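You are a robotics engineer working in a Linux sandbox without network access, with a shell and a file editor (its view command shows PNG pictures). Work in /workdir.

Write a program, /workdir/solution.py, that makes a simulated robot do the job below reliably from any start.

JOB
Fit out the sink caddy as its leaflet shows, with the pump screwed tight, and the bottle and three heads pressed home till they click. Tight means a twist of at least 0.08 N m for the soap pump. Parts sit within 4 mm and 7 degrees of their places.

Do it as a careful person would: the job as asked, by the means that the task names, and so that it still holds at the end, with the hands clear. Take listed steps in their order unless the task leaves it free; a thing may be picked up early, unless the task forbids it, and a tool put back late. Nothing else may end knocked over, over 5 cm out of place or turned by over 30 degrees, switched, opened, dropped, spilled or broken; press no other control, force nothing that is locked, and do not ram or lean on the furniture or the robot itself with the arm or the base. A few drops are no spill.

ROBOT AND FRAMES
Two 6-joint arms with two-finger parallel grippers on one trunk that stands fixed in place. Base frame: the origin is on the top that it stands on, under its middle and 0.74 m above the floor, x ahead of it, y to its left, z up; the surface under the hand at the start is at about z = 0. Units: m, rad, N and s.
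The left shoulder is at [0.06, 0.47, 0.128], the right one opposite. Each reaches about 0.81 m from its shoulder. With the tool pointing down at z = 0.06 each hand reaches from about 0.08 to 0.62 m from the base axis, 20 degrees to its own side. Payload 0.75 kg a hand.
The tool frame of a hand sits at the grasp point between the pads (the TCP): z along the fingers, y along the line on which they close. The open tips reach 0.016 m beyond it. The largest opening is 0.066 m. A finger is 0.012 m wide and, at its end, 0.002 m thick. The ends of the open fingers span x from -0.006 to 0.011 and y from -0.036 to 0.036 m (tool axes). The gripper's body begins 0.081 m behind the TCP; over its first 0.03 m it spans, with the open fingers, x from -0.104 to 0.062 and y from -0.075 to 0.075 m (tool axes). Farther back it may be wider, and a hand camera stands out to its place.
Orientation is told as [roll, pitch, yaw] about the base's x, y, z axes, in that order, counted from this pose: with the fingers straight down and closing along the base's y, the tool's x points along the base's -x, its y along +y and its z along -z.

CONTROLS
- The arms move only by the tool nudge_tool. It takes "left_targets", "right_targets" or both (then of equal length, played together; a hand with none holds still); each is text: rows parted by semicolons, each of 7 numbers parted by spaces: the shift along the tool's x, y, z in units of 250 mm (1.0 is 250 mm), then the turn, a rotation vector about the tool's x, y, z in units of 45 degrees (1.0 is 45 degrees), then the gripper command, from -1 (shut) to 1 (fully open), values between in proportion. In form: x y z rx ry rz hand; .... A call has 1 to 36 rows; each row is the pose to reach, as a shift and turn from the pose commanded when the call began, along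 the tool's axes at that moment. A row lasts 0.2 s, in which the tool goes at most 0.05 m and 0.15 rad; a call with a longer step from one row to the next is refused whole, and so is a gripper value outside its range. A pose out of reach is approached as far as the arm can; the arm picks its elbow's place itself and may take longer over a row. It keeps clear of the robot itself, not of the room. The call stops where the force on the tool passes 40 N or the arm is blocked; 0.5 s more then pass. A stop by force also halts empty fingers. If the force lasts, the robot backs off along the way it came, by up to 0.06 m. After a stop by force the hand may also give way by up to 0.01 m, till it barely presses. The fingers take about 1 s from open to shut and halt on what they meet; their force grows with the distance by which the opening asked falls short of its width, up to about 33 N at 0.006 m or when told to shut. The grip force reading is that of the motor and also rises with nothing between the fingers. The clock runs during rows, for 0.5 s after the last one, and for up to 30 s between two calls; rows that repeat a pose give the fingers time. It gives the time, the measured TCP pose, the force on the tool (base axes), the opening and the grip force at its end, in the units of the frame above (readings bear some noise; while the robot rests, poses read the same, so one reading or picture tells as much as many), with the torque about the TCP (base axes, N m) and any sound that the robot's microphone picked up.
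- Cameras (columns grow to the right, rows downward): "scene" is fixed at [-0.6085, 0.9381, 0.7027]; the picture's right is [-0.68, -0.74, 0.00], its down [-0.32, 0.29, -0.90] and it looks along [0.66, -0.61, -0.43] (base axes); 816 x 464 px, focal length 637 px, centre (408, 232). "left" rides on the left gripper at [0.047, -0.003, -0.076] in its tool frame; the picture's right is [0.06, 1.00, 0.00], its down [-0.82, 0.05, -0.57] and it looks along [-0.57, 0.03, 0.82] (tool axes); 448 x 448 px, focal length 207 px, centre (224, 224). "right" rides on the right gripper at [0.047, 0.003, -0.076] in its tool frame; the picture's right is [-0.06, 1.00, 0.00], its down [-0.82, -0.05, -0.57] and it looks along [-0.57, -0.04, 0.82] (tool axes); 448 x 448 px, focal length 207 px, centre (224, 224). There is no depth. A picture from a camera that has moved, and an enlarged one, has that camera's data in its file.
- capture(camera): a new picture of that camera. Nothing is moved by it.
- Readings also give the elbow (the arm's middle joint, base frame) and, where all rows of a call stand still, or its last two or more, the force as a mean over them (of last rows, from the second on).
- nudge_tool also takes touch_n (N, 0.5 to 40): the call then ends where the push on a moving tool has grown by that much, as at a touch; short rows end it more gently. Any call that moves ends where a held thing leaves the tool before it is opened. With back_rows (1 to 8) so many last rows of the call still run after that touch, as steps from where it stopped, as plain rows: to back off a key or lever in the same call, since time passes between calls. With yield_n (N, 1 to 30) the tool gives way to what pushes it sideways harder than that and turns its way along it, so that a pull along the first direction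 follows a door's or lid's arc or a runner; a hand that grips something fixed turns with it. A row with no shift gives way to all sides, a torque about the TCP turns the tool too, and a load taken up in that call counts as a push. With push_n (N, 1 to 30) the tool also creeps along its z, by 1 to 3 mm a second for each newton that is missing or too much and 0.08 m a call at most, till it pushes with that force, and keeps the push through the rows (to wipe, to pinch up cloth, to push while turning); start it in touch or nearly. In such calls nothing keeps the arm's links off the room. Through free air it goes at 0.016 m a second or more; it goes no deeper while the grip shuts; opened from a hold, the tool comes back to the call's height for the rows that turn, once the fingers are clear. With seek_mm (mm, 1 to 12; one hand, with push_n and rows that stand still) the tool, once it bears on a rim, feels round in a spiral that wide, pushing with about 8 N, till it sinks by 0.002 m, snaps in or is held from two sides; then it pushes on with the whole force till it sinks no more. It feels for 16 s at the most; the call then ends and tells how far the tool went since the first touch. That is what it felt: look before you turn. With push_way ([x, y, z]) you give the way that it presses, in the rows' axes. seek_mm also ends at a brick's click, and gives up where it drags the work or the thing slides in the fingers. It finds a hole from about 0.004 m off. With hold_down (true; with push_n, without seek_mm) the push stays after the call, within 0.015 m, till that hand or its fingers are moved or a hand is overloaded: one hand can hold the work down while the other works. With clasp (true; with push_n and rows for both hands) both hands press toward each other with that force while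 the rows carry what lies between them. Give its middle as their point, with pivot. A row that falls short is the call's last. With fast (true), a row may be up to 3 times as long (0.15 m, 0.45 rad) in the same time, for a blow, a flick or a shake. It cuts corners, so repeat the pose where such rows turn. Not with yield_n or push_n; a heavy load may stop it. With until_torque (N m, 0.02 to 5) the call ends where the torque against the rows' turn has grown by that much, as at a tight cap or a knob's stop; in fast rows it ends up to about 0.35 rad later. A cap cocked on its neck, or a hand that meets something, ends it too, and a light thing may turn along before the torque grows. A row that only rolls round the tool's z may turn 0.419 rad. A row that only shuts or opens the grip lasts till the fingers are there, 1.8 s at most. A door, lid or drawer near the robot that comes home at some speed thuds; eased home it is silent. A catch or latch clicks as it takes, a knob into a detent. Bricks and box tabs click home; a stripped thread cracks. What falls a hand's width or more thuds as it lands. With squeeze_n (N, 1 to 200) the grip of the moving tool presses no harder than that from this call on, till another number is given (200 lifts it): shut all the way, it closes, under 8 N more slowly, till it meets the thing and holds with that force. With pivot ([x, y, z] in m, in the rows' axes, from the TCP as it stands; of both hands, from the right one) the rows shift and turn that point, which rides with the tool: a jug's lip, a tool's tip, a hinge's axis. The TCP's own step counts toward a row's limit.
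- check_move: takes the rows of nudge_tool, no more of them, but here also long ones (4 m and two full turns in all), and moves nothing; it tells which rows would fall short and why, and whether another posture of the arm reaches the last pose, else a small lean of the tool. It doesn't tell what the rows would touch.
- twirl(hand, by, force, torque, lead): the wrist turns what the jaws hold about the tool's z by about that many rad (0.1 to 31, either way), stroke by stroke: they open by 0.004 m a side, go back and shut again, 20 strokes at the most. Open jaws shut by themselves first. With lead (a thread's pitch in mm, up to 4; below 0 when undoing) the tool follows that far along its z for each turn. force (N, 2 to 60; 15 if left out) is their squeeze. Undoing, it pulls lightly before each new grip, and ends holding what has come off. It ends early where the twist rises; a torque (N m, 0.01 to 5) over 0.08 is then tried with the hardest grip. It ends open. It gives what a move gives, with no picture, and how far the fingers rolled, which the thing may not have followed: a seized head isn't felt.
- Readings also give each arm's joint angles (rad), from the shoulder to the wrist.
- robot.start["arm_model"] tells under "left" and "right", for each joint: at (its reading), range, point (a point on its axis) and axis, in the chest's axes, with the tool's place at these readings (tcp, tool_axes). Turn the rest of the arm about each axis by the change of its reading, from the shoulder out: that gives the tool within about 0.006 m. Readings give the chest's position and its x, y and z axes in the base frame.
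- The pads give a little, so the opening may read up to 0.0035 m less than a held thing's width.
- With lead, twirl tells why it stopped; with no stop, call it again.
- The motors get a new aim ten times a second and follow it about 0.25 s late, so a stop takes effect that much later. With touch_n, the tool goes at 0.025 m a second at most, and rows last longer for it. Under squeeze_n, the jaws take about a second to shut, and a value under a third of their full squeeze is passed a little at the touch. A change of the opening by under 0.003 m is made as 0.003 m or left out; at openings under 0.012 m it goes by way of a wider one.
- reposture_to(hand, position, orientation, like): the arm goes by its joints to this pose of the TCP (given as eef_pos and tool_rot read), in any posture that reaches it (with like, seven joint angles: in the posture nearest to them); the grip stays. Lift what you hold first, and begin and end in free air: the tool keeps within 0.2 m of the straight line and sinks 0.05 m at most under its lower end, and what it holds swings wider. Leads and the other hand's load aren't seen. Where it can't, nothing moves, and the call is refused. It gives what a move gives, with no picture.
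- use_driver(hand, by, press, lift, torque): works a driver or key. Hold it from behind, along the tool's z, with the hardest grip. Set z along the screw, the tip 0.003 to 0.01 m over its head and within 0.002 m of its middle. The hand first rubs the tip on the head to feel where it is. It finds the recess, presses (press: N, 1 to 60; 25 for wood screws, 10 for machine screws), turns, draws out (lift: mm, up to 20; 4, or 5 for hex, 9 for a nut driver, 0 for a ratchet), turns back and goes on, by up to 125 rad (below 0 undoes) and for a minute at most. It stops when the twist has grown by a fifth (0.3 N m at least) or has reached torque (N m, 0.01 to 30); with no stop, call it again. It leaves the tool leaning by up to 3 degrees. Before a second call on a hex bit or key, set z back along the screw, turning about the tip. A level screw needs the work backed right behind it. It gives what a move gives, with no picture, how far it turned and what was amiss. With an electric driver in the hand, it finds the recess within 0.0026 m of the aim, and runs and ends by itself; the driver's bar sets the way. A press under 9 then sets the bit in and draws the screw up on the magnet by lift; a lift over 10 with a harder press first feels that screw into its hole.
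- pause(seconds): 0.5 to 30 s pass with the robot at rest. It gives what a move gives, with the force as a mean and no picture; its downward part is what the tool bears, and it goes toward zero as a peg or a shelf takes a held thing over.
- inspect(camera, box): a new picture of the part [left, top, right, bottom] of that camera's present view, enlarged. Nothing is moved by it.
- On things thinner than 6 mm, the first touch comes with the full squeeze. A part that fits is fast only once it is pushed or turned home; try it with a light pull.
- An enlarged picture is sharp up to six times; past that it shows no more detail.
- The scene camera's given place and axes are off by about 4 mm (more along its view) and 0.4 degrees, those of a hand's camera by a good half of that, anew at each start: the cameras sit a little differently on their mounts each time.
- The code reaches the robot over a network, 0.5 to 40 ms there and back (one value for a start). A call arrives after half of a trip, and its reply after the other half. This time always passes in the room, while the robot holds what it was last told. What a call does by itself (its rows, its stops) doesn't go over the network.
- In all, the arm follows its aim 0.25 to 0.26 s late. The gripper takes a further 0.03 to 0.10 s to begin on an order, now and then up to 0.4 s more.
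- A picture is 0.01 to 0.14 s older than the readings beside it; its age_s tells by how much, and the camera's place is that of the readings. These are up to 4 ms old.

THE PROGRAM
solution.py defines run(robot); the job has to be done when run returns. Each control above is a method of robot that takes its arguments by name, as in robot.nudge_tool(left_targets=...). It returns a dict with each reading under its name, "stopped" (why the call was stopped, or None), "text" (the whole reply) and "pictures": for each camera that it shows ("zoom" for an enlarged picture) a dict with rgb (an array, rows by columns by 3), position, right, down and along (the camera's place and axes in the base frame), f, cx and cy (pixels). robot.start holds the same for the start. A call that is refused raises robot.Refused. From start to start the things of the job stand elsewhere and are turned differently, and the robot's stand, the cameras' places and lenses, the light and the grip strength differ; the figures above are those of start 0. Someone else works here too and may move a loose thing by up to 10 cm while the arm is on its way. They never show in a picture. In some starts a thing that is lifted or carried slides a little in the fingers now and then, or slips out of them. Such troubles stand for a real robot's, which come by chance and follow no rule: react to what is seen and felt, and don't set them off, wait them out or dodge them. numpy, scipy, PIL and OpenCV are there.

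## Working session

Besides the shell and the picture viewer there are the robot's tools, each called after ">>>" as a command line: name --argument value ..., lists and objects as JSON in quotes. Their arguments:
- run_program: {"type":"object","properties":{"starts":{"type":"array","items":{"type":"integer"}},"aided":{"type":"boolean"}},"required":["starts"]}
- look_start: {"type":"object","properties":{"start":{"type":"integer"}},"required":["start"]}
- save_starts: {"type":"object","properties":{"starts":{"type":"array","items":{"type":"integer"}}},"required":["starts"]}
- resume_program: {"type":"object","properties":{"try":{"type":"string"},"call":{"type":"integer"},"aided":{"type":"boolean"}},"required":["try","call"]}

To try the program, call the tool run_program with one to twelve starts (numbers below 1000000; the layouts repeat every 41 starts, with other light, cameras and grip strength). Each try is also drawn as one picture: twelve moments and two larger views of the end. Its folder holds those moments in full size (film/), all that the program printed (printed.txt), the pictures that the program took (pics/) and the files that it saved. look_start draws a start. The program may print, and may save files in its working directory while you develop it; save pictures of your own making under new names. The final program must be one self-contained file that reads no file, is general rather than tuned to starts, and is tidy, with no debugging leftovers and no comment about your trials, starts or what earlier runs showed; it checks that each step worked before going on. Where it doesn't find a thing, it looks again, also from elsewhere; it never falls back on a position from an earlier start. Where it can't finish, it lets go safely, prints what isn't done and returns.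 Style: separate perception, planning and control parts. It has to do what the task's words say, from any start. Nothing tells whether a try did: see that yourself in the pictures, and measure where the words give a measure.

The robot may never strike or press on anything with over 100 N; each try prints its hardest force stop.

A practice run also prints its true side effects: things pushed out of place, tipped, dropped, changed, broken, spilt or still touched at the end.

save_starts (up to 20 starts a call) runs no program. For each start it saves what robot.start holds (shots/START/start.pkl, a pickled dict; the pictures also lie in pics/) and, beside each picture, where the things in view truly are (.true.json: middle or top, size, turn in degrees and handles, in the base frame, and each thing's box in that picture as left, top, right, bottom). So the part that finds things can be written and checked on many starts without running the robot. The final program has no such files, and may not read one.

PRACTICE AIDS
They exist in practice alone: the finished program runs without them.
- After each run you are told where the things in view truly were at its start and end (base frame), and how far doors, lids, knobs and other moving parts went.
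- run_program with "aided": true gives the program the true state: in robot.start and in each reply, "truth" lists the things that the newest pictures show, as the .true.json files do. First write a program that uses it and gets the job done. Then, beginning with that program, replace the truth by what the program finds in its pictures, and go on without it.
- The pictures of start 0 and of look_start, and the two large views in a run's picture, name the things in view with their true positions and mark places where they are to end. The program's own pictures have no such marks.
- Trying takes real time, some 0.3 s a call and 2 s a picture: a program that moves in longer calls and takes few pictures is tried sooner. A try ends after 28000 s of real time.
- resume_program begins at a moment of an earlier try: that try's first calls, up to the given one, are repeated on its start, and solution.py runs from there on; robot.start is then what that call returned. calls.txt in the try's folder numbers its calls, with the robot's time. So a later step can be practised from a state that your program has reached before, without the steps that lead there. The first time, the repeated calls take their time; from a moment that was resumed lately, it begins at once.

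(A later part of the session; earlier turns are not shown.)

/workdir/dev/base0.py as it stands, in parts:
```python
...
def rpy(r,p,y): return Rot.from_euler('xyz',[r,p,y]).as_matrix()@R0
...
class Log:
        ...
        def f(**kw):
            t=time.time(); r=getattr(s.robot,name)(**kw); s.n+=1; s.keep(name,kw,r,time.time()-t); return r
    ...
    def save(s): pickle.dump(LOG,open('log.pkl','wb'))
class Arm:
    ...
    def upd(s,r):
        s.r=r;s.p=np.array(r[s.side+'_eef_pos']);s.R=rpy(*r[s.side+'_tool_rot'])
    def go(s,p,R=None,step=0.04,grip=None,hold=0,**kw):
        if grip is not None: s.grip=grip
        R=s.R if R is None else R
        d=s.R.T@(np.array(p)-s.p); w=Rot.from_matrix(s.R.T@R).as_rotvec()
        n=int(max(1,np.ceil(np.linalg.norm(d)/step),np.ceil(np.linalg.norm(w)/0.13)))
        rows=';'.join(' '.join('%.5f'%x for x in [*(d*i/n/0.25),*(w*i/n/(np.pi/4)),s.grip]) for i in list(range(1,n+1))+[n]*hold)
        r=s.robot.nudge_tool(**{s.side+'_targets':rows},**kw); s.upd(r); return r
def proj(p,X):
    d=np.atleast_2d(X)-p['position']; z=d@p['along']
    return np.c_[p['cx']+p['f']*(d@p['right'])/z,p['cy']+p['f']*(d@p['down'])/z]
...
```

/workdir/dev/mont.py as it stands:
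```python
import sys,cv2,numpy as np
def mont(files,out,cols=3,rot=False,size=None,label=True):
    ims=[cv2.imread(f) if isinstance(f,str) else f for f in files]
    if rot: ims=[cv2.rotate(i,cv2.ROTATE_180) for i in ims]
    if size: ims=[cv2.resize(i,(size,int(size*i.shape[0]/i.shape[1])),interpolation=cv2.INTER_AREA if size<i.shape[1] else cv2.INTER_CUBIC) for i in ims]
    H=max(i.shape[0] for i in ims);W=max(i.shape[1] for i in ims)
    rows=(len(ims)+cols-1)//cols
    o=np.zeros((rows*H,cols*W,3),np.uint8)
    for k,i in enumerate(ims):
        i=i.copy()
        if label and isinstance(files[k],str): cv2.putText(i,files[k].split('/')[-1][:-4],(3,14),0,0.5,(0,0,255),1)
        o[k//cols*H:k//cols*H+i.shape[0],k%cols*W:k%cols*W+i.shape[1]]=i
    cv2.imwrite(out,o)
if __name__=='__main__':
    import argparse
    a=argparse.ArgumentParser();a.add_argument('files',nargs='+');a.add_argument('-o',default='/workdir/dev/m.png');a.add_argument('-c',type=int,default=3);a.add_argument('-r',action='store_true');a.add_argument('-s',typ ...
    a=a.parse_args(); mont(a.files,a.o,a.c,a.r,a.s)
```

View /workdir/dev/m.png

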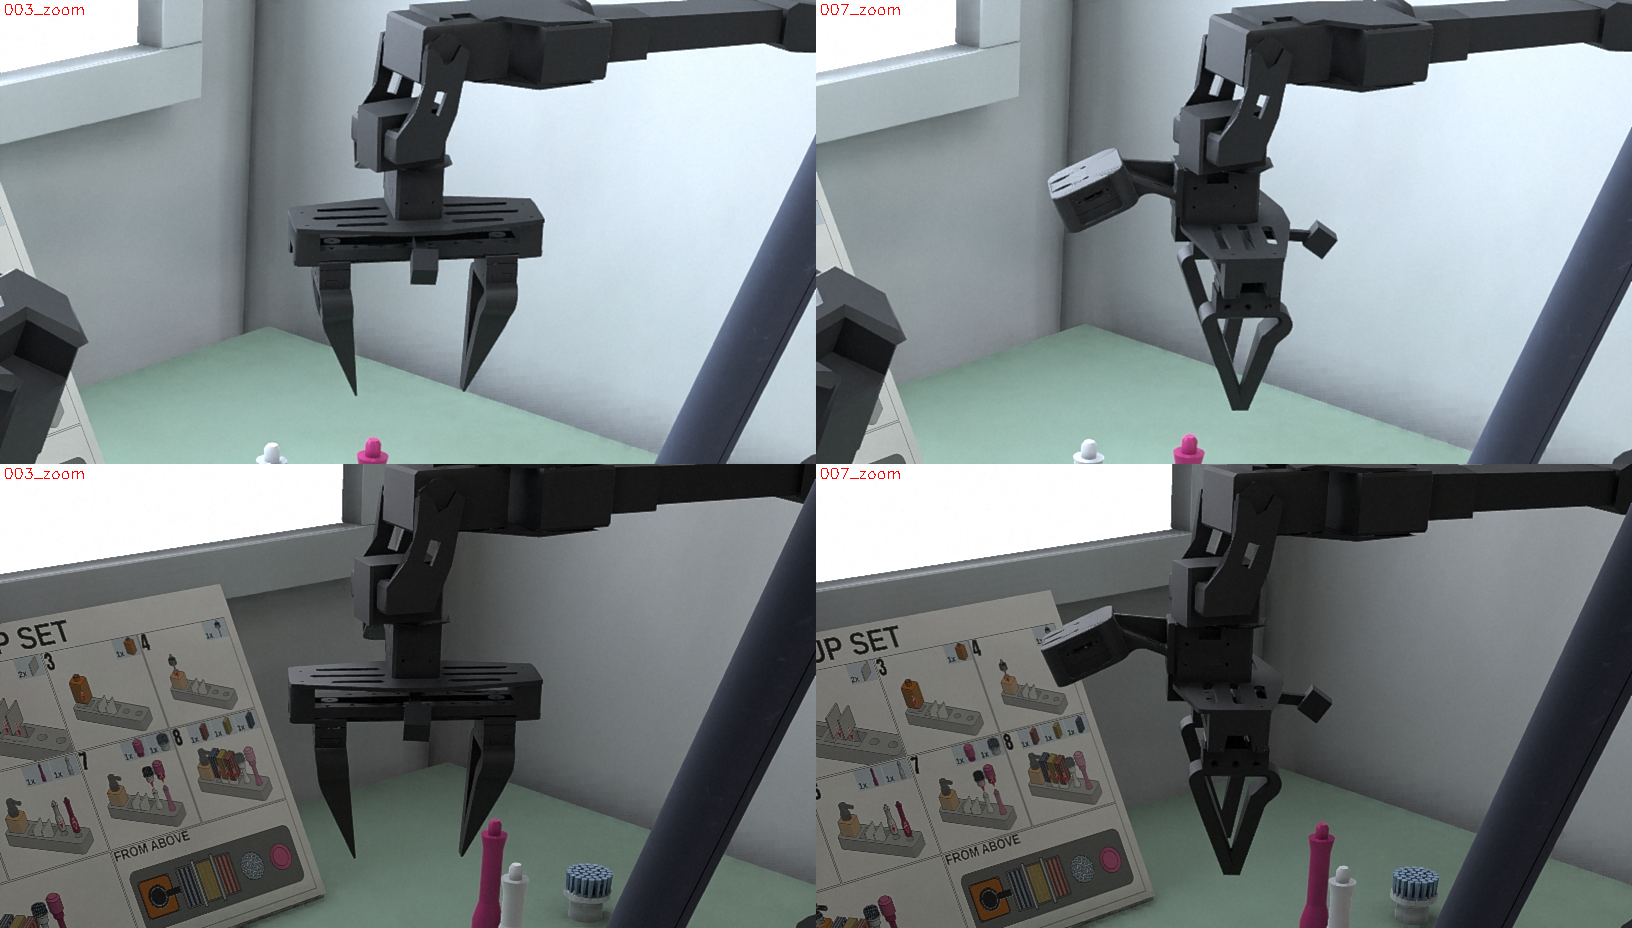

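```bash
cd /workdir; cat >> dev/base0.py <<'E'
def rx(a): c,s=np.cos(a),np.sin(a); return np.array([[1,0,0],[0,c,-s],[0,s,c]])
def ry(a): c,s=np.cos(a),np.sin(a); return np.array([[c,0,s],[0,1,0],[-s,0,c]])
def rz(a): c,s=np.cos(a),np.sin(a); return np.array([[c,-s,0],[s,c,0],[0,0,1]])
L1=np.hypot(0.3,0.05955);A1=np.arctan2(0.05955,0.3);L2=0.3;L3=0.1997
LO=np.array([-3.05,-1.815,0.035,-3.05,-1.83,-3.05]);HI=np.array([3.05,1.22,3.1,3.05,2.199,3.05])
def fk(side,q):
    s=-1 if side=='left' else 1
    Z=rz(s*q[0]); sh=np.array([0.06,-s*0.47,0.1279])
    el=sh+Z@ry(q[1]+A1)@[0,0,L1]; F=Z@ry(q[1]+q[2]); w=el+F[:,2]*L2
    R=F@rz(s*q[3])@ry(q[4])@rz(s*q[5])
    return w+L3*R[:,2],R
def ik(side,p,R):
    s=-1 if side=='left' else 1
    w=np.array(p)-L3*R[:,2]-[0.06,-s*0.47,0.1279]; psi=np.arctan2(w[1],w[0]); r=np.hypot(w[0],w[1]); d=np.linalg.norm(w)
    if d>L1+L2-0.004: return None
    b=np.arccos((d*d-L1*L1-L2*L2)/(2*L1*L2)); a=np.arctan2(r,w[2])-np.arctan2(L2*np.sin(b),L1+L2*np.cos(b))
    M=(rz(psi)@ry(a+b)).T@R
    q=np.array([s*psi,a-A1,b+A1,s*np.arctan2(M[1,2],M[0,2]),np.arccos(M[2,2]),s*np.arctan2(M[2,1],-M[2,0])])
    return q if np.all(q>LO)&np.all(q<HI) else None
CAM=np.array([0.047,0,-0.076])
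def viewpose(T,dist,az,tilt,yaw):
    """camera looks along tool z at T, from azimuth az, tilt from vertical"""
    R=Rot.from_rotvec(tilt*np.array([-np.sin(az),np.cos(az),0])).as_matrix()@rpy(0,0,yaw)
    return np.array(T)-R[:,2]*dist-R@CAM,R
def zoom(robot,cam,pic,X,rad):
    u,v=proj(pic,np.array(X,float))[0]; h=pic['f']*rad/((np.array(X)-pic['position'])@pic['along']); H,W=pic['rgb'].shape[:2]
    return robot.inspect(camera=cam,box=[int(max(0,u-h)),int(max(0,v-h)),int(min(W,u+h)),int(min(H,v+h))])
E
cat > dev/t1.py <<'E'
import sys; sys.path.insert(0,'dev')
from base0 import *
for s in range(0,46,4):
    d=pickle.load(open(f'shots/{s}/start.pkl','rb'))
    o=[]
    for h in('left','right'):
        q=np.delete(d[h+'_joint angles'],2);p,R=fk(h,q);Rm=rpy(*d[h+'_tool_rot']);c=d['pictures'][h]
        o+=[(p-d[h+'_eef_pos']).round(4),Rot.from_matrix(R@Rm.T).as_rotvec().round(3),(Rm.T@(c['position']-d[h+'_eef_pos'])).round(4),(Rm.T@c['along']).round(3),c['f']]
        assert np.allclose(ik(h,p,R),q,atol=1e-6)
    print(s,d['chest position'],d['arm_model']['left']['point'][1],*o[:5],*o[7:])
E
python3 dev/t1.py
cat dev/base0.py > solution.py; cat >> solution.py <<'E'
def run(robot):
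    robot=Log(robot)
    A={h:Arm(robot,h) for h in('left','right')}
    A['left'].go([0.3,0.5,0.3],rpy(0,0,0));A['right'].go([0.3,-0.5,0.3],rpy(0,0,0))
    for t in robot.start['truth']:
        if t['name']=='caddy leaflet': continue
        c=np.array(t['centre']); h='left' if c[1]>0 else 'right'; a=A[h]
        rad=max(t['size'])*0.6+0.012
        for az,tilt in((0,0),(np.pi,0.9),(np.pi*(0.6 if h=='left' else -0.6),0.9)):
            p,R=viewpose(c,0.3 if tilt else 0.27,az,tilt,(az+np.pi if az<=0 else az-np.pi) if tilt else 0)
            if ik(h,p,R) is None: print('no',t['name'],az); continue
            a.go(p+[0,0,0.0],R)
            pic=robot.capture(camera=h)['pictures'][h]
            zoom(robot,h,pic,c,rad); print(robot.n,t['name'],round(az,1))
            if t['name']=='sink caddy':
                u=rz(np.radians(t['yaw']))[:,0]
                for k in(-0.1,0,0.1): zoom(robot,h,pic,c+k*u+[0,0,0.02],0.075)
        a.go([0.3,0.3 if h=='left' else -0.3,0.3],rpy(0,0,0))
    robot.save()
E
```

```text
0 [0.0002, -0.0002, 0.1279] [0.06, 0.47, 0.0] [-0.0002  0.0001 -0.    ] [ 0.001  0.001 -0.001] [ 0.0472 -0.0025 -0.0759] [-0.575  0.034  0.818] 206.7 [ 0.0474  0.0018 -0.0758] [-0.575 -0.035  0.818] 206.7Traceback (most recent call last):
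  File "/workdir/dev/t1.py", line 9, in <module>
    assert np.allclose(ik(h,p,R),q,atol=1e-6)
           ~~~~~~~~~~~^^^^^^^^^^^^^^^^^^^^^^^
    res = all(isclose(a, b, rtol=rtol, atol=atol, equal_nan=equal_nan))
              ~~~~~~~^^^^^^^^^^^^^^^^^^^^^^^^^^^^^^^^^^^^^^^^^^^^^^^^^
    result = (less_equal(abs(x - y), atol + rtol * abs(y))
                             ~~^~~
TypeError: unsupported operand type(s) for -: 'NoneType' and 'float'
```

>>> run_program --starts '[0]' --aided true

```text
start 0: the program crashed; ended at 95 s after 122 calls; force stops 0; side effects: none; picture: runs/009_start0/film.png
truly, at the start (base frame, m): sink caddy middle [0.373, 0.043, 0.021], turned -85.0 degrees; caddy divider middle [0.391, 0.422, 0.032], turned -98.0 degrees; caddy divider middle [0.385, 0.378, 0.032], turned -98.0 degrees; washing-up pad middle [0.208, 0.243, 0.013], turned -88.0 degrees; washing-up pad middle [0.08, 0.143, 0.013], turned -88.0 degrees; washing-up pad middle [0.239, 0.026, 0.013], turned 166.0 degrees; dish brush handle middle [0.36, -0.154, 0.054], turned -66.0 degrees; cup brush handle middle [0.287, -0.175, 0.064], turned -64.0 degrees; dish soap bottle middle [0.212, 0.497, 0.027], turned 81.0 degrees; soap pump middle [0.276, 0.289, 0.017], turned -80.0 degrees; pump head middle [0.106, 0.269, 0.011], turned 79.0 degrees; dish brush head middle [0.368, -0.226, 0.022], turned -173.0 degrees; cup brush head middle [0.237, -0.346, 0.02], turned -19.0 degrees; caddy leaflet middle [0.559, 0.087, 0.133], turned -88.0 degrees; packing block middle [0.385, 0.378, 0.034], turned -98.0 degrees
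truly, at the end (base frame, m): sink caddy middle [0.373, 0.043, 0.021], turned -85.0 degrees; caddy divider middle [0.391, 0.422, 0.032], turned -98.0 degrees; caddy divider middle [0.385, 0.378, 0.032], turned -98.0 degrees; washing-up pad middle [0.208, 0.243, 0.013], turned -88.0 degrees; washing-up pad middle [0.08, 0.143, 0.013], turned -88.0 degrees; washing-up pad middle [0.239, 0.026, 0.013], turned 166.0 degrees; dish brush handle middle [0.36, -0.154, 0.054], turned -66.0 degrees; cup brush handle middle [0.287, -0.175, 0.064], turned -64.0 degrees; dish soap bottle middle [0.212, 0.497, 0.027], turned 81.0 degrees; soap pump middle [0.276, 0.289, 0.017], turned -80.0 degrees; pump head middle [0.106, 0.269, 0.011], turned 79.0 degrees; dish brush head middle [0.368, -0.226, 0.022], turned -173.0 degrees; cup brush head middle [0.237, -0.346, 0.02], turned -19.0 degrees; packing block middle [0.385, 0.378, 0.034], turned -98.0 degrees; caddy leaflet middle [0.559, 0.087, 0.133], turned -88.0 degrees
no sink caddy 0
5 sink caddy 3.1
11 sink caddy 1.9
18 caddy divider 0
21 caddy divider 3.1
24 caddy divider 1.9
28 caddy divider 0
31 caddy divider 3.1
34 caddy divider 1.9
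38 washing-up pad 0
41 washing-up pad 3.1
44 washing-up pad 1.9
48 washing-up pad 0
51 washing-up pad 3.1
54 washing-up pad 1.9
58 washing-up pad 0
61 washing-up pad 3.1
64 washing-up pad 1.9
68 dish brush handle 0
71 dish brush handle 3.1
74 dish brush handle -1.9
78 cup brush handle 0
81 cup brush handle 3.1
84 cup brush handle -1.9
88 dish soap bottle 0
no dish soap bottle 3.141592653589793
91 dish soap bottle 1.9
95 soap pump 0
98 soap pump 3.1
101 soap pump 1.9
105 pump head 0
108 pump head 3.1
no pump head 1.8849555921538759
112 dish brush head 0
115 dish brush head 3.1
118 dish brush head -1.9
Traceback (most recent call last):
  File "solution.py", line 74, in run
    zoom(robot,h,pic,c,rad); print(robot.n,t['name'],round(az,1))
    ~~~~^^^^^^^^^^^^^^^^^^^
  File "solution.py", line 60, in zoom
    return robot.inspect(camera=cam,box=[int(max(0,u-h)),int(max(0,v-h)),int(min(W,u+h)),int(min(H,v+h))])
           ~~~~~~~~~~~~~^^^^^^^^^^^^^^^^^^^^^^^^^^^^^^^^^^^^^^^^^^^^^^^^^^^^^^^^^^^^^^^^^^^^^^^^^^^^^^^^^^
  File "solution.py", line 13, in f
    t=time.time(); r=getattr(s.robot,name)(**kw); s.n+=1; s.keep(name,kw,r,time.time()-t); return r
                     ~~~~~~~~~~~~~~~~~~~~~^^^^^^
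Refused: the box must be [left, top, right, bottom]
```

```bash
cd /workdir; ls runs/009_start0/pics/*.png | xargs -n1 basename | tr '\n' ' '; python3 dev/mont.py -r -c 4 $(ls runs/009_start0/pics/*zoom.png | head -12)
```

```text
000_left.png 000_right.png 000_scene.png 005_left.png 006_zoom.png 007_zoom.png 008_zoom.png 009_zoom.png 012_left.png 013_zoom.png 014_zoom.png 015_zoom.png 016_zoom.png 019_left.png 020_zoom.png 023_left.png 024_zoom.png 026_left.png 027_zoom.png 030_left.png 031_zoom.png 034_left.png 035_zoom.png 037_left.png 038_zoom.png 041_left.png 042_zoom.png 045_left.png 046_zoom.png 048_left.png 049_zoom.png 052_left.png 053_zoom.png 056_left.png 057_zoom.png 059_left.png 060_zoom.png 064_left.png 065_zoom.png 067_left.png 068_zoom.png 071_left.png 072_zoom.png 076_right.png 077_zoom.png 079_right.png 080_zoom.png 082_right.png 083_zoom.png 087_right.png 088_zoom.png 090_right.png 091_zoom.png 093_right.png 094_zoom.png 098_left.png 099_zoom.png 101_left.png 102_zoom.png 106_left.png 107_zoom.png 109_left.png 110_zoom.png 113_left.png 114_zoom.png 117_left.png 118_zoom.png 121_left.png 122_zoom.png 125_right.png 126_zoom.png 128_right.png 129_zoom.png 132_right.png 133_zoom.png 136_right.png 
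```

View /workdir/dev/m.png

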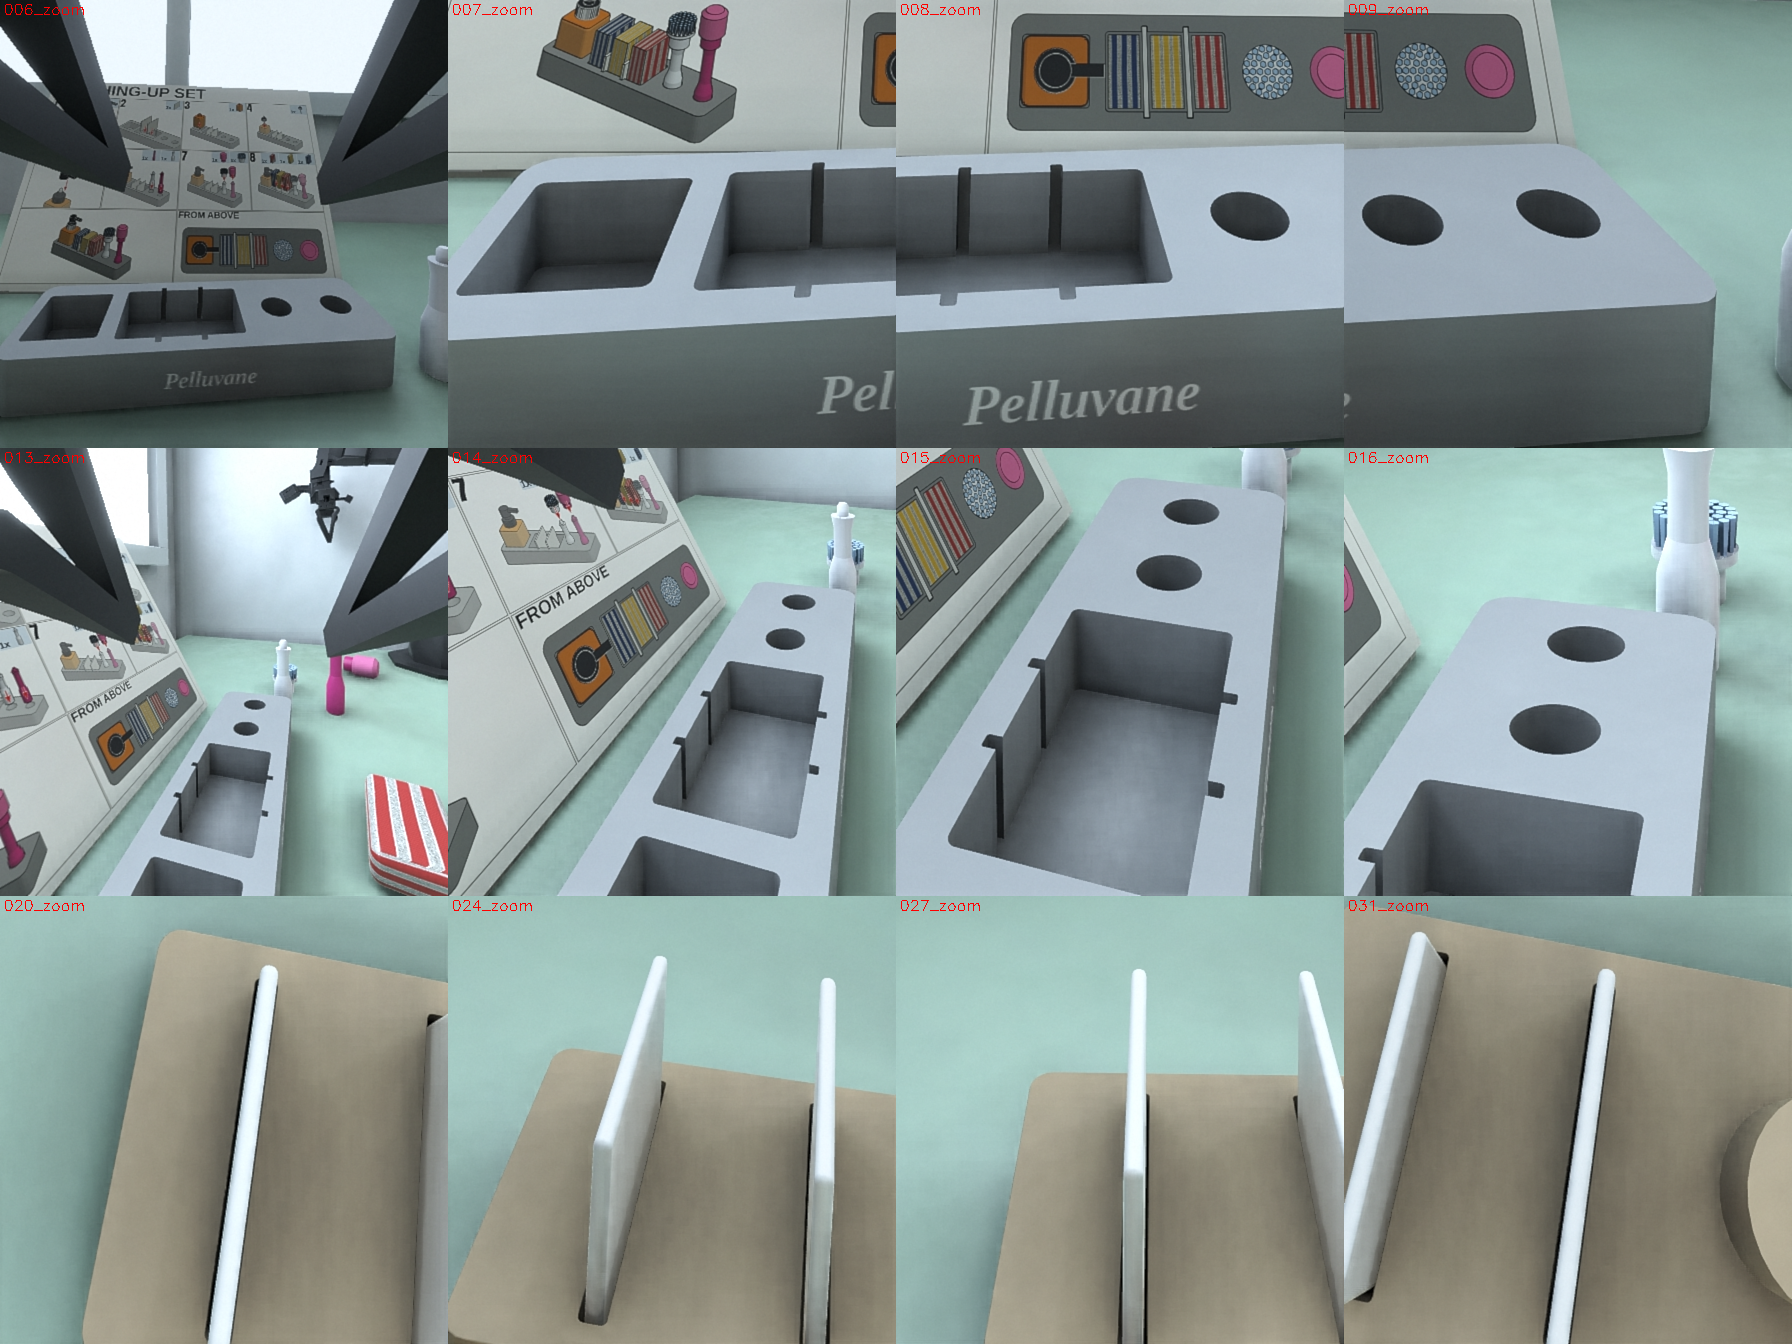

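```bash
cd /workdir; P=runs/009_start0/pics; python3 dev/mont.py -r -c 5 -s 380 $(for n in 046 049 057 060 068 077 080 083 091 094 099 102 107 110 114 118 122 126 129 133; do echo $P/${n}_zoom.png; done)
```

```text
(no output)
```

View /workdir/dev/m.png

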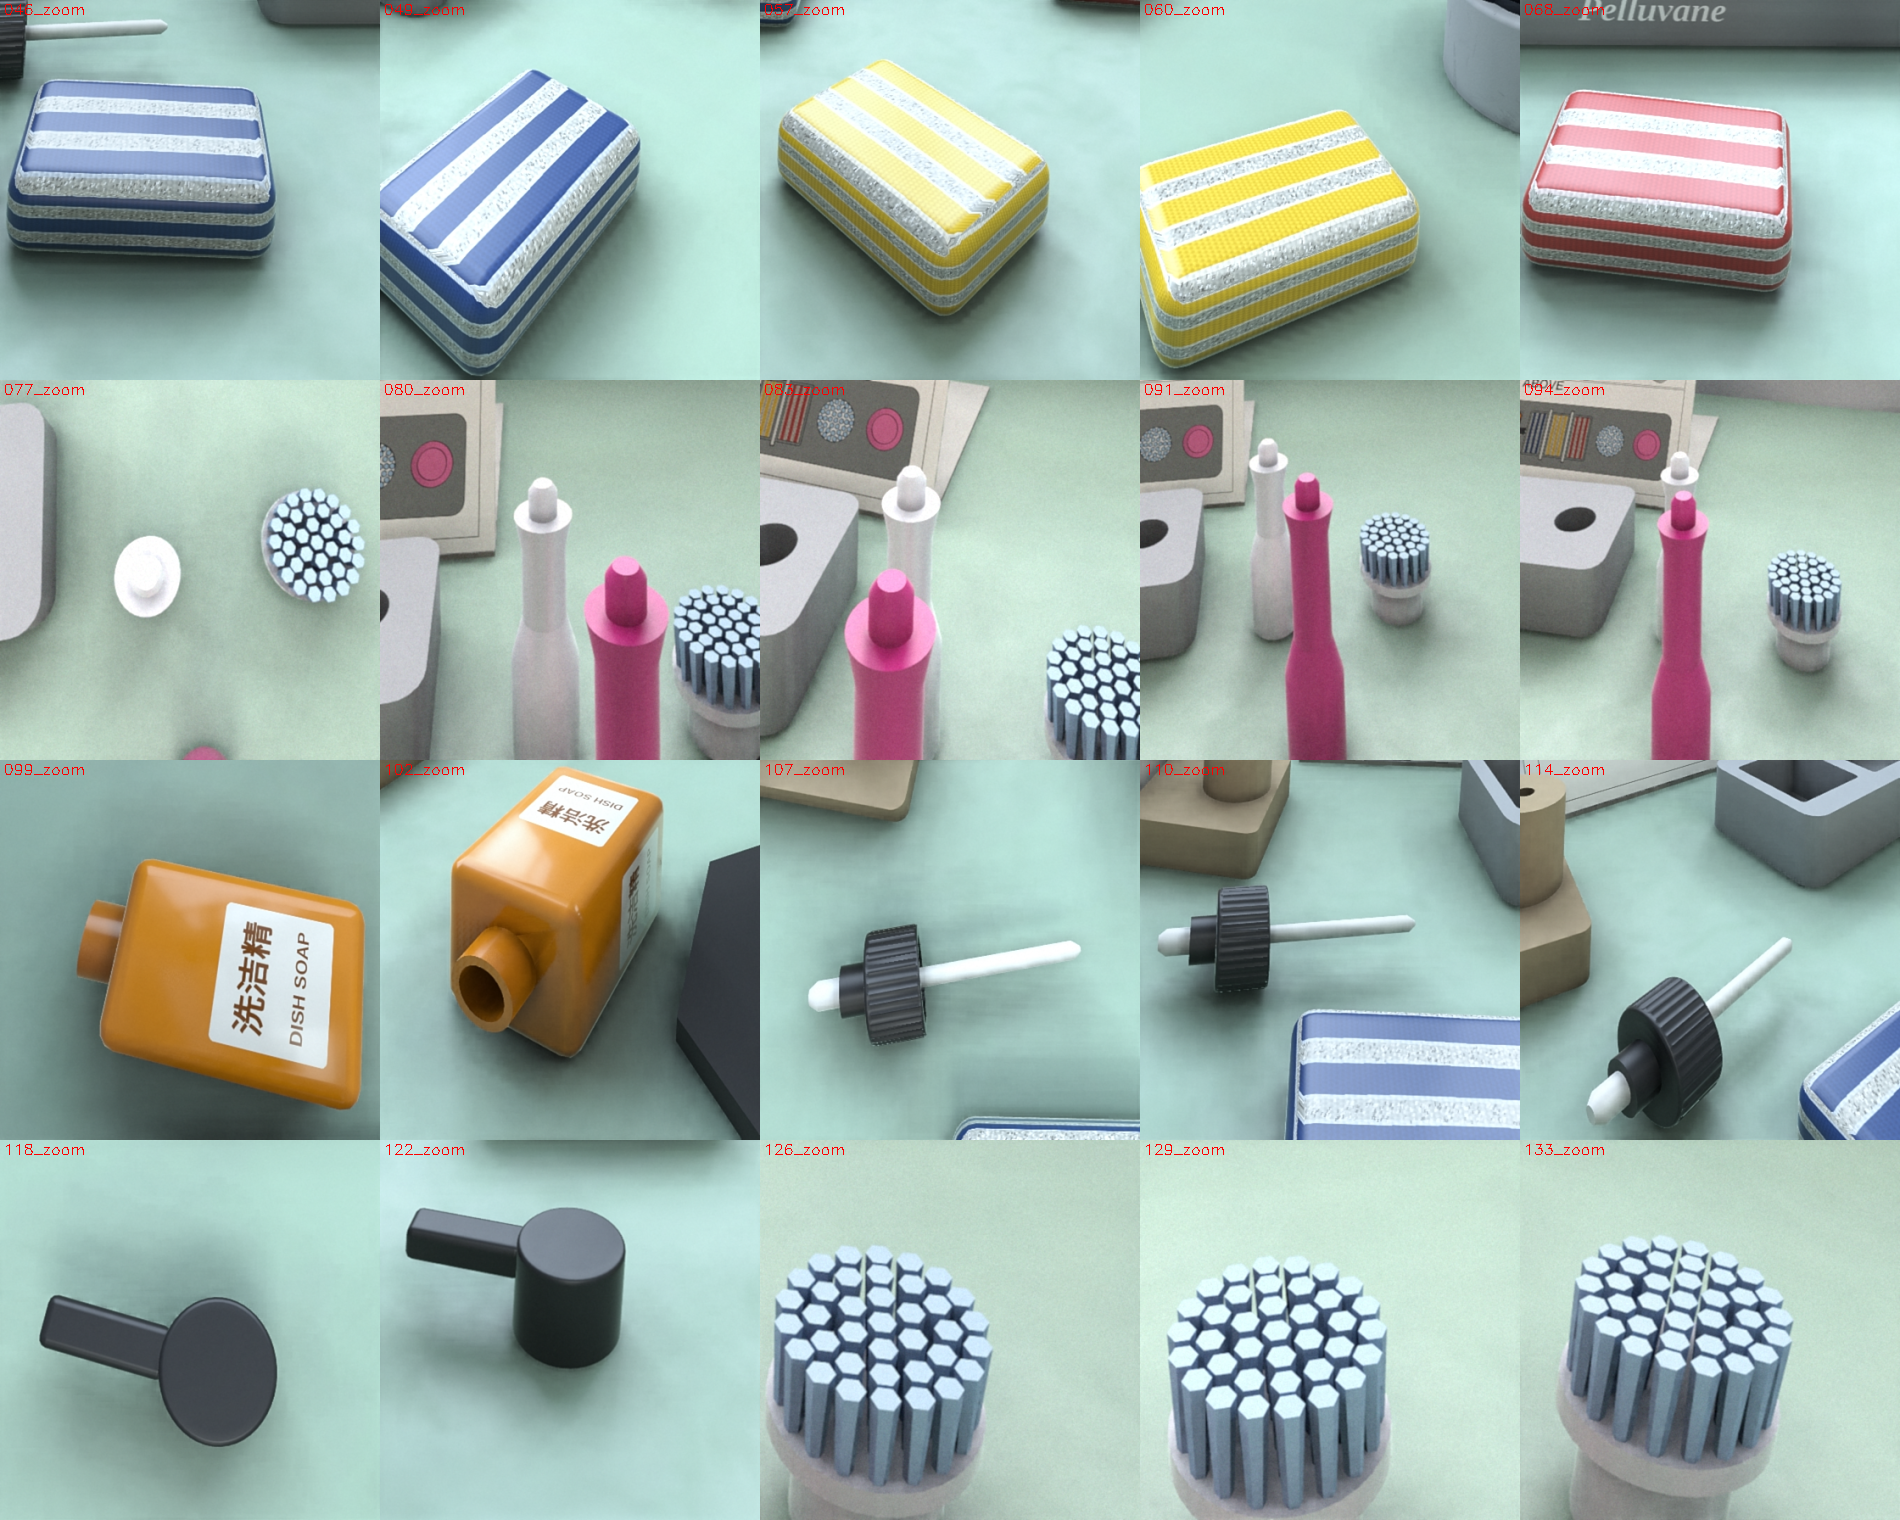

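```bash
cd /workdir
cat > dev/geo0.py <<'E'
import json,cv2,numpy as np,glob
from scipy.spatial.transform import Rotation as Rot
from scipy.optimize import least_squares
from scipy.ndimage import map_coordinates
class Cam:
    def __init__(s,f):
        j=json.load(open(f[:-4]+'.json')); s.img=cv2.imread(f); s.p=np.array(j['position']); M=np.array([j['right'],j['down'],j['along']]).T
        s.R=Rot.from_matrix(M).as_matrix(); s.f=j['f']; s.c=np.array([j['cx'],j['cy']])-0.5; s.name=f
    def proj(s,X,d=None):
        p,R=s.p,s.R
        if d is not None: p=p+d[:3]; R=Rot.from_rotvec(d[3:]).as_matrix()@R
        Y=(X-p)@R; return s.c+s.f*Y[:,:2]/Y[:,2:]
    def back(s,uv,z,d=None):
        p,R=s.p,s.R
        if d is not None: p=p+d[:3]; R=Rot.from_rotvec(d[3:]).as_matrix()@R
        r=np.c_[(np.atleast_2d(uv)-s.c)/s.f,np.ones(len(np.atleast_2d(uv)))]@R.T; return p+r*((z-p[2])/r[:,2])[:,None]
def rrect(cx,cy,hx,hy,r,z,n=(30,12,4)):
    P=[];T=[]
    for k,(a,b,m) in enumerate([(hx,hy,n[1]),(hy,hx,n[0]),(hx,hy,n[1]),(hy,hx,n[0])]):
        t=((np.arange(m)+.5)/m*2-1)*(b-r); an=(np.arange(n[2])+.5)/n[2]*np.pi/2
        p=np.r_[np.c_[np.full(m,a),t],np.c_[a-r+r*np.cos(an),b-r+r*np.sin(an)]]; tt=np.r_[np.c_[np.zeros(m),np.ones(m)],np.c_[-np.sin(an),np.cos(an)]]
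        c,s=np.cos(k*np.pi/2),np.sin(k*np.pi/2);M=np.array([[c,s],[-s,c]]);P.append(p@M);T.append(tt@M)
    P=np.vstack(P)+[cx,cy];T=np.vstack(T)
    return np.c_[P,np.full(len(P),z)],np.c_[T,np.zeros(len(T))]
def circ(cx,cy,r,z,n=24):
    a=np.arange(n)*2*np.pi/n; return np.c_[cx+r*np.cos(a),cy+r*np.sin(a),np.full(n,z)],np.c_[-np.sin(a),np.cos(a),np.zeros(n)]
def search(img,uv,n,L,sig=0.7):
    g=cv2.GaussianBlur(img.astype('f4'),(0,0),sig); k=np.arange(-L-1,L+1.01,0.5); t=np.c_[-n[:,1],n[:,0]]
    pr=0
    for o in(-1,0,1):
        xy=(uv+o*t)[:,None]+k[None,:,None]*n[:,None]; pr=pr+cv2.remap(g,xy[...,0].astype('f4'),xy[...,1].astype('f4'),cv2.INTER_CUBIC,borderMode=cv2.BORDER_REPLICATE)/3
    d=np.linalg.norm(pr[:,2:]-pr[:,:-2],axis=2); kk=k[1:-1]
    i=np.argmax((d*np.exp(-.5*(kk/L)**2))[:,1:-1],1)+1; r=np.arange(len(uv)); a,b,c=d[r,i-1],d[r,i],d[r,i+1]
    off=kk[i]+0.5*np.clip(0.5*(a-c)/np.minimum(a-2*b+c,-1e-6),-1,1)
    H,W=img.shape[:2]; ok=(b>=a)&(b>=c)&(b>5)&(uv[:,0]>3)&(uv[:,1]>3)&(uv[:,0]<W-4)&(uv[:,1]<H-4)
    return off,ok,b
E
cat > dev/t2.py <<'E'
import sys; sys.path.insert(0,'dev')
from geo0 import *
P='runs/009_start0/pics/'
a=np.radians(-85);Rc=Rot.from_euler('z',a).as_matrix();pc=np.array([0.373,0.043,0])
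outs=[]
for f in['006_zoom','014_zoom']:
    c=Cam(P+f+'.png'); X,T=rrect(0,0,.15,.044,.012,.042); uv=c.proj(X@Rc.T+pc); im=cv2.resize(c.img,None,fx=2,fy=2)
    for u in uv: cv2.circle(im,tuple((u*2).astype(int)),2,(0,0,255),-1)
    outs.append(im)
cv2.imwrite('dev/m.png',np.hstack(outs))
E
python3 dev/t2.py
```

```text
(no output)
```

View /workdir/dev/m.png

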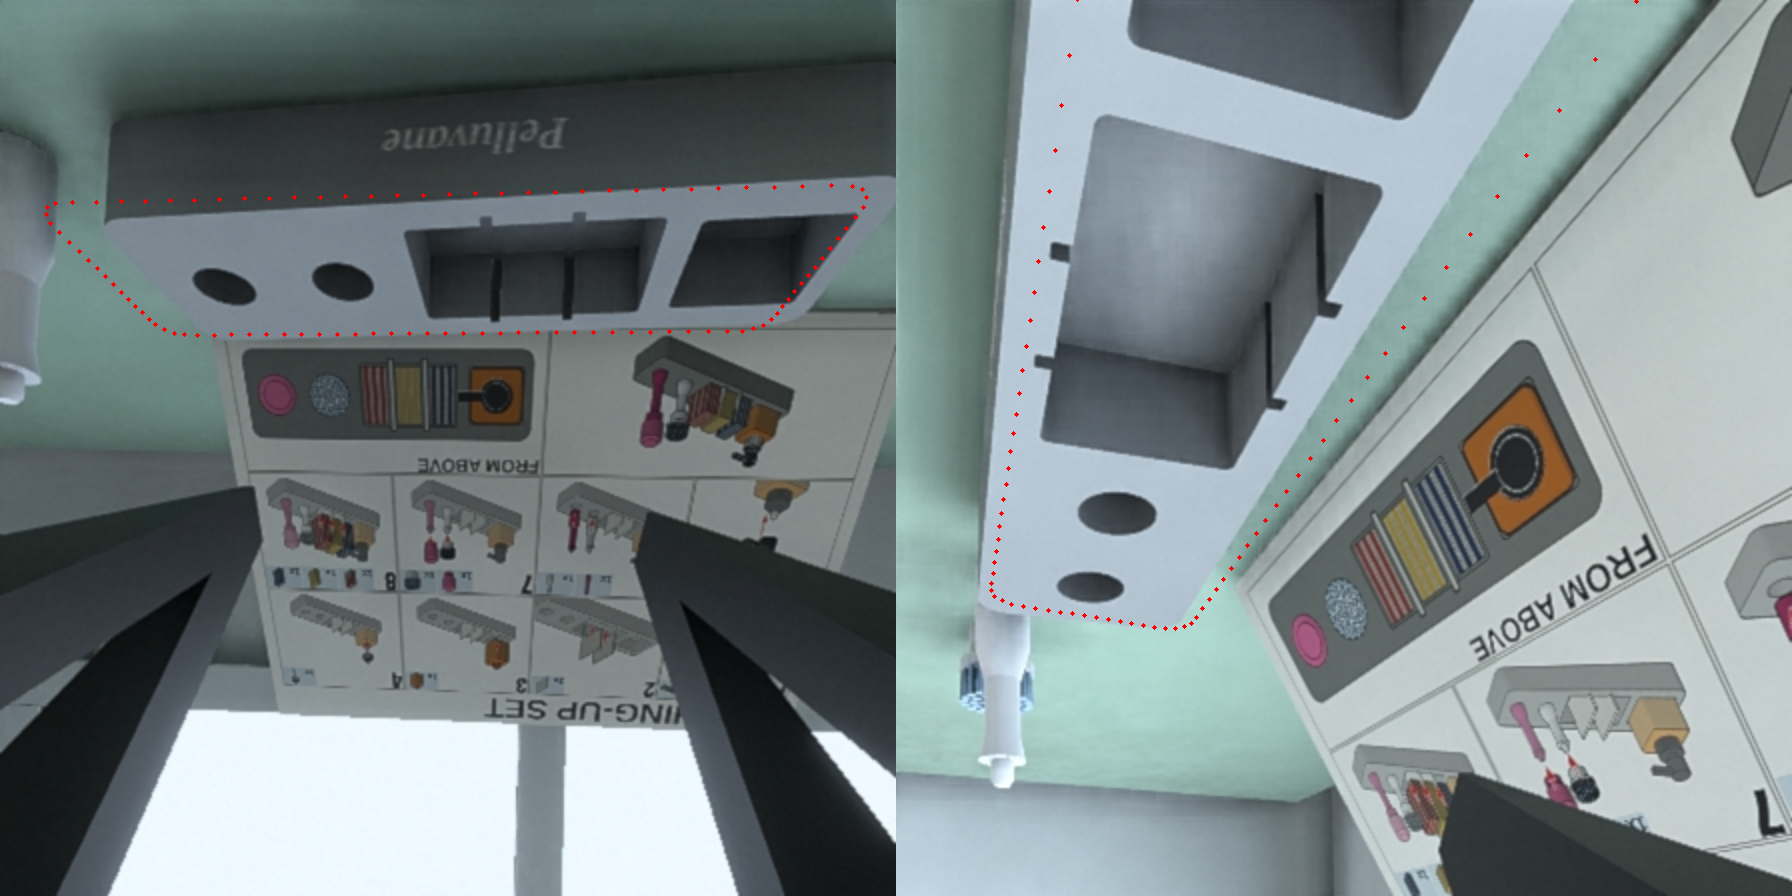

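```bash
cd /workdir; cat >> dev/base0.py <<'E'
def getq(a): return np.delete(a.r[a.side+'_joint angles'],2)
def jmove(a,qt,hold=0,**kw):
    q0=getq(a); S=np.linspace(0,1,201); P=[fk(a.side,q0+(qt-q0)*s) for s in S]
    keep=[0]
    for i in range(1,201):
        if i==200 or np.linalg.norm(P[i+1][0]-P[keep[-1]][0])>0.045 or Rot.from_matrix(P[keep[-1]][1].T@P[i+1][1]).magnitude()>0.14: keep.append(i)
    keep=keep[1:]+[200]*hold; p,R=P[0]
    while keep:
        ch,keep=keep[:36],keep[36:]
        rows=';'.join(' '.join('%.5f'%x for x in [*(R.T@(P[i][0]-p)/0.25),*(Rot.from_matrix(R.T@P[i][1]).as_rotvec()/(np.pi/4)),a.grip]) for i in ch)
        r=a.robot.nudge_tool(**{a.side+'_targets':rows},**kw); a.upd(r); p,R=P[ch[-1]]
    return r
def pathok(side,q0,q1,xmax,zmin=0.15):
    for s in np.linspace(0,1,12):
        p,R=fk(side,q0+(q1-q0)*s)
        X=np.array([[0,0,0.016],[-0.12,0,-0.11],[0.06,0,-0.08],[0,0.075,-0.08],[0,-0.075,-0.08]])@R.T+p
        if X[:,2].min()<zmin or (X[:,0]-xmax-0.55*np.minimum(X[:,2],0.3)).max()>-0.02 or X[:,0].min()<0.08: return False
    return True
E
cat dev/base0.py > solution.py; cat >> solution.py <<'E'
def run(robot):
    robot=Log(robot); rng=np.random.default_rng(1)
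    A={h:Arm(robot,h) for h in('left','right')}
    park={'left':ik('left',[0.3,0.5,0.3],rpy(0,0,0)),'right':ik('right',[0.3,-0.5,0.3],rpy(0,0,0))}
    for h in A: A[h].go(A[h].p+[0,0,0.05]); jmove(A[h],park[h])
    T={t['name']:t for t in robot.start['truth']}
    c=np.array(T['sink caddy']['centre'])+[0,0,0.02]; u=rz(np.radians(T['sink caddy']['yaw']))[:,0]; xmax=T['caddy leaflet']['centre'][0]-0.1
    S=robot.start['pictures']['scene']
    zoom(robot,'scene',S,c,0.1)
    try:
      for h,a in A.items():
        n=0
        for _ in range(20000):
            tg=c+u*rng.uniform(-.1,.1)+rng.normal(0,0.02,3)*[1,1,0]
            p,R=viewpose(tg,rng.uniform(0.22,0.34),rng.uniform(-np.pi,np.pi),rng.uniform(0,1.0),rng.uniform(-np.pi,np.pi))
            R=R@ry(0.15)
            q=ik(h,p,R)
            if q is None or q[4]<0.4 or abs(q[3])>1.6 or q[2]<0.4 or abs(q[5])>2.9 or not pathok(h,getq(a),q,xmax): continue
            cp=p+R@CAM; Y=(np.array([c-0.13*u,c+0.13*u])-cp)@R@ry(-0.612)
            uv=np.c_[Y[:,1]/Y[:,2],-Y[:,0]/Y[:,2]]*207+224
            if uv.min()<15 or uv[:,0].max()>433 or not all(v<175 or (abs(x-224)<55 and v<420) for x,v in uv): continue
            jmove(a,q,hold=1)
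            pic=robot.capture(camera=h)['pictures'][h]
            for k in(-0.07,0.07):
                try: zoom(robot,h,pic,c+k*u,0.1)
                except robot.Refused: pass
            n+=1
            if n==40: break
        a.go(a.p+[0,0,0.04]); jmove(a,park[h])
    finally: robot.save()
E
```

```text
(no output)
```

>>> run_program --starts '[0,4,9]' --aided true

```text
start 0: the program ran to its end; ended at 255 s after 241 calls; force stops 0; side effects: none; picture: runs/010_start0/film.png
truly, at the start (base frame, m): sink caddy middle [0.373, 0.043, 0.021], turned -85.0 degrees; caddy divider middle [0.391, 0.422, 0.032], turned -98.0 degrees; caddy divider middle [0.385, 0.378, 0.032], turned -98.0 degrees; washing-up pad middle [0.208, 0.243, 0.013], turned -88.0 degrees; washing-up pad middle [0.08, 0.143, 0.013], turned -88.0 degrees; washing-up pad middle [0.239, 0.026, 0.013], turned 166.0 degrees; dish brush handle middle [0.36, -0.154, 0.054], turned -66.0 degrees; cup brush handle middle [0.287, -0.175, 0.064], turned -64.0 degrees; dish soap bottle middle [0.212, 0.497, 0.027], turned 81.0 degrees; soap pump middle [0.276, 0.289, 0.017], turned -80.0 degrees; pump head middle [0.106, 0.269, 0.011], turned 79.0 degrees; dish brush head middle [0.368, -0.226, 0.022], turned -173.0 degrees; cup brush head middle [0.237, -0.346, 0.02], turned -19.0 degrees; caddy leaflet middle [0.559, 0.087, 0.133], turned -88.0 degrees; packing block middle [0.385, 0.378, 0.034], turned -98.0 degrees
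truly, at the end (base frame, m): sink caddy middle [0.373, 0.043, 0.021], turned -85.0 degrees; caddy divider middle [0.391, 0.422, 0.032], turned -98.0 degrees; caddy divider middle [0.385, 0.378, 0.032], turned -98.0 degrees; washing-up pad middle [0.208, 0.243, 0.013], turned -88.0 degrees; washing-up pad middle [0.08, 0.143, 0.013], turned -88.0 degrees; washing-up pad middle [0.239, 0.026, 0.013], turned 166.0 degrees; dish brush handle middle [0.36, -0.154, 0.054], turned -66.0 degrees; cup brush handle middle [0.287, -0.175, 0.064], turned -64.0 degrees; dish soap bottle middle [0.212, 0.497, 0.027], turned 81.0 degrees; soap pump middle [0.276, 0.289, 0.017], turned -80.0 degrees; pump head middle [0.106, 0.269, 0.011], turned 79.0 degrees; dish brush head middle [0.368, -0.226, 0.022], turned -173.0 degrees; cup brush head middle [0.237, -0.346, 0.02], turned -19.0 degrees; packing block middle [0.385, 0.378, 0.034], turned -98.0 degrees

start 4: the program ran to its end; ended at 194 s after 205 calls; force stops 0; side effects: none; picture: runs/010_start4/film.png
truly, at the start (base frame, m): sink caddy middle [0.244, 0.101, 0.021], turned 90.0 degrees; caddy divider middle [0.462, 0.402, 0.032], turned -87.0 degrees; caddy divider middle [0.465, 0.357, 0.032], turned -87.0 degrees; washing-up pad middle [0.25, 0.399, 0.013], turned 66.0 degrees; washing-up pad middle [0.005, 0.113, 0.013], turned 107.0 degrees; washing-up pad middle [0.127, 0.303, 0.013], turned 36.0 degrees; dish brush handle middle [0.387, -0.2, 0.054], turned -80.0 degrees; cup brush handle middle [0.411, -0.268, 0.064], turned -55.0 degrees; dish soap bottle middle [0.117, 0.059, 0.027], turned 136.0 degrees; soap pump middle [0.378, 0.17, 0.017], turned 42.0 degrees; pump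 head middle [0.135, -0.168, 0.011], turned 147.0 degrees; cup brush head middle [0.273, -0.09, 0.02], turned -5.0 degrees; packing block middle [0.465, 0.357, 0.034], turned -87.0 degrees; caddy leaflet middle [0.569, 0.025, 0.133], turned -89.0 degrees
truly, at the end (base frame, m): sink caddy middle [0.244, 0.101, 0.021], turned 90.0 degrees; caddy divider middle [0.462, 0.402, 0.032], turned -87.0 degrees; caddy divider middle [0.465, 0.357, 0.032], turned -87.0 degrees; washing-up pad middle [0.25, 0.399, 0.013], turned 66.0 degrees; washing-up pad middle [0.005, 0.113, 0.013], turned 107.0 degrees; washing-up pad middle [0.127, 0.303, 0.013], turned 36.0 degrees; dish brush handle middle [0.387, -0.2, 0.054], turned -80.0 degrees; cup brush handle middle [0.411, -0.268, 0.064], turned -55.0 degrees; dish soap bottle middle [0.117, 0.059, 0.027], turned 136.0 degrees; soap pump middle [0.378, 0.17, 0.017], turned 42.0 degrees; pump head middle [0.135, -0.168, 0.011], turned 147.0 degrees; dish brush head middle [0.003, -0.228, 0.022], turned 25.0 degrees; cup brush head middle [0.273, -0.09, 0.02], turned -5.0 degrees; packing block middle [0.465, 0.357, 0.034], turned -87.0 degrees

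start 9: the program ran to its end; ended at 270 s after 272 calls; force stops 0; side effects: none; picture: runs/010_start9/film.png
truly, at the start (base frame, m): sink caddy middle [0.301, 0.01, 0.021], turned -91.0 degrees; caddy divider middle [0.404, 0.336, 0.032], turned -93.0 degrees; caddy divider middle [0.402, 0.291, 0.032], turned -93.0 degrees; washing-up pad middle [0.228, 0.384, 0.013], turned -62.0 degrees; washing-up pad middle [0.078, 0.197, 0.013], turned -23.0 degrees; washing-up pad middle [0.405, -0.014, 0.013], turned 85.0 degrees; dish brush handle middle [0.341, -0.257, 0.054], turned -100.0 degrees; cup brush handle middle [0.262, -0.284, 0.064], turned -53.0 degrees; dish soap bottle middle [0.143, 0.074, 0.027], turned -9.0 degrees; soap pump middle [0.406, 0.137, 0.017], turned -102.0 degrees; pump head middle [0.38, -0.179, 0.011], turned -18.0 degrees; dish brush head middle [0.409, -0.314, 0.022], turned -25.0 degrees; cup brush head middle [0.157, -0.082, 0.02], turned -23.0 degrees; caddy leaflet middle [0.552, -0.099, 0.133], turned -91.0 degrees; packing block middle [0.402, 0.291, 0.034], turned -93.0 degrees
truly, at the end (base frame, m): sink caddy middle [0.301, 0.01, 0.021], turned -91.0 degrees; caddy divider middle [0.404, 0.336, 0.032], turned -93.0 degrees; caddy divider middle [0.402, 0.291, 0.032], turned -93.0 degrees; washing-up pad middle [0.228, 0.384, 0.013], turned -62.0 degrees; washing-up pad middle [0.078, 0.197, 0.013], turned -23.0 degrees; washing-up pad middle [0.405, -0.014, 0.013], turned 85.0 degrees; dish brush handle middle [0.341, -0.257, 0.054], turned -100.0 degrees; cup brush handle middle [0.262, -0.284, 0.064], turned -53.0 degrees; dish soap bottle middle [0.143, 0.074, 0.027], turned -9.0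 degrees; soap pump middle [0.406, 0.137, 0.017], turned -102.0 degrees; pump head middle [0.38, -0.179, 0.011], turned -18.0 degrees; dish brush head middle [0.409, -0.314, 0.022], turned -25.0 degrees; cup brush head middle [0.157, -0.082, 0.02], turned -23.0 degrees; packing block middle [0.402, 0.291, 0.034], turned -93.0 degrees
```

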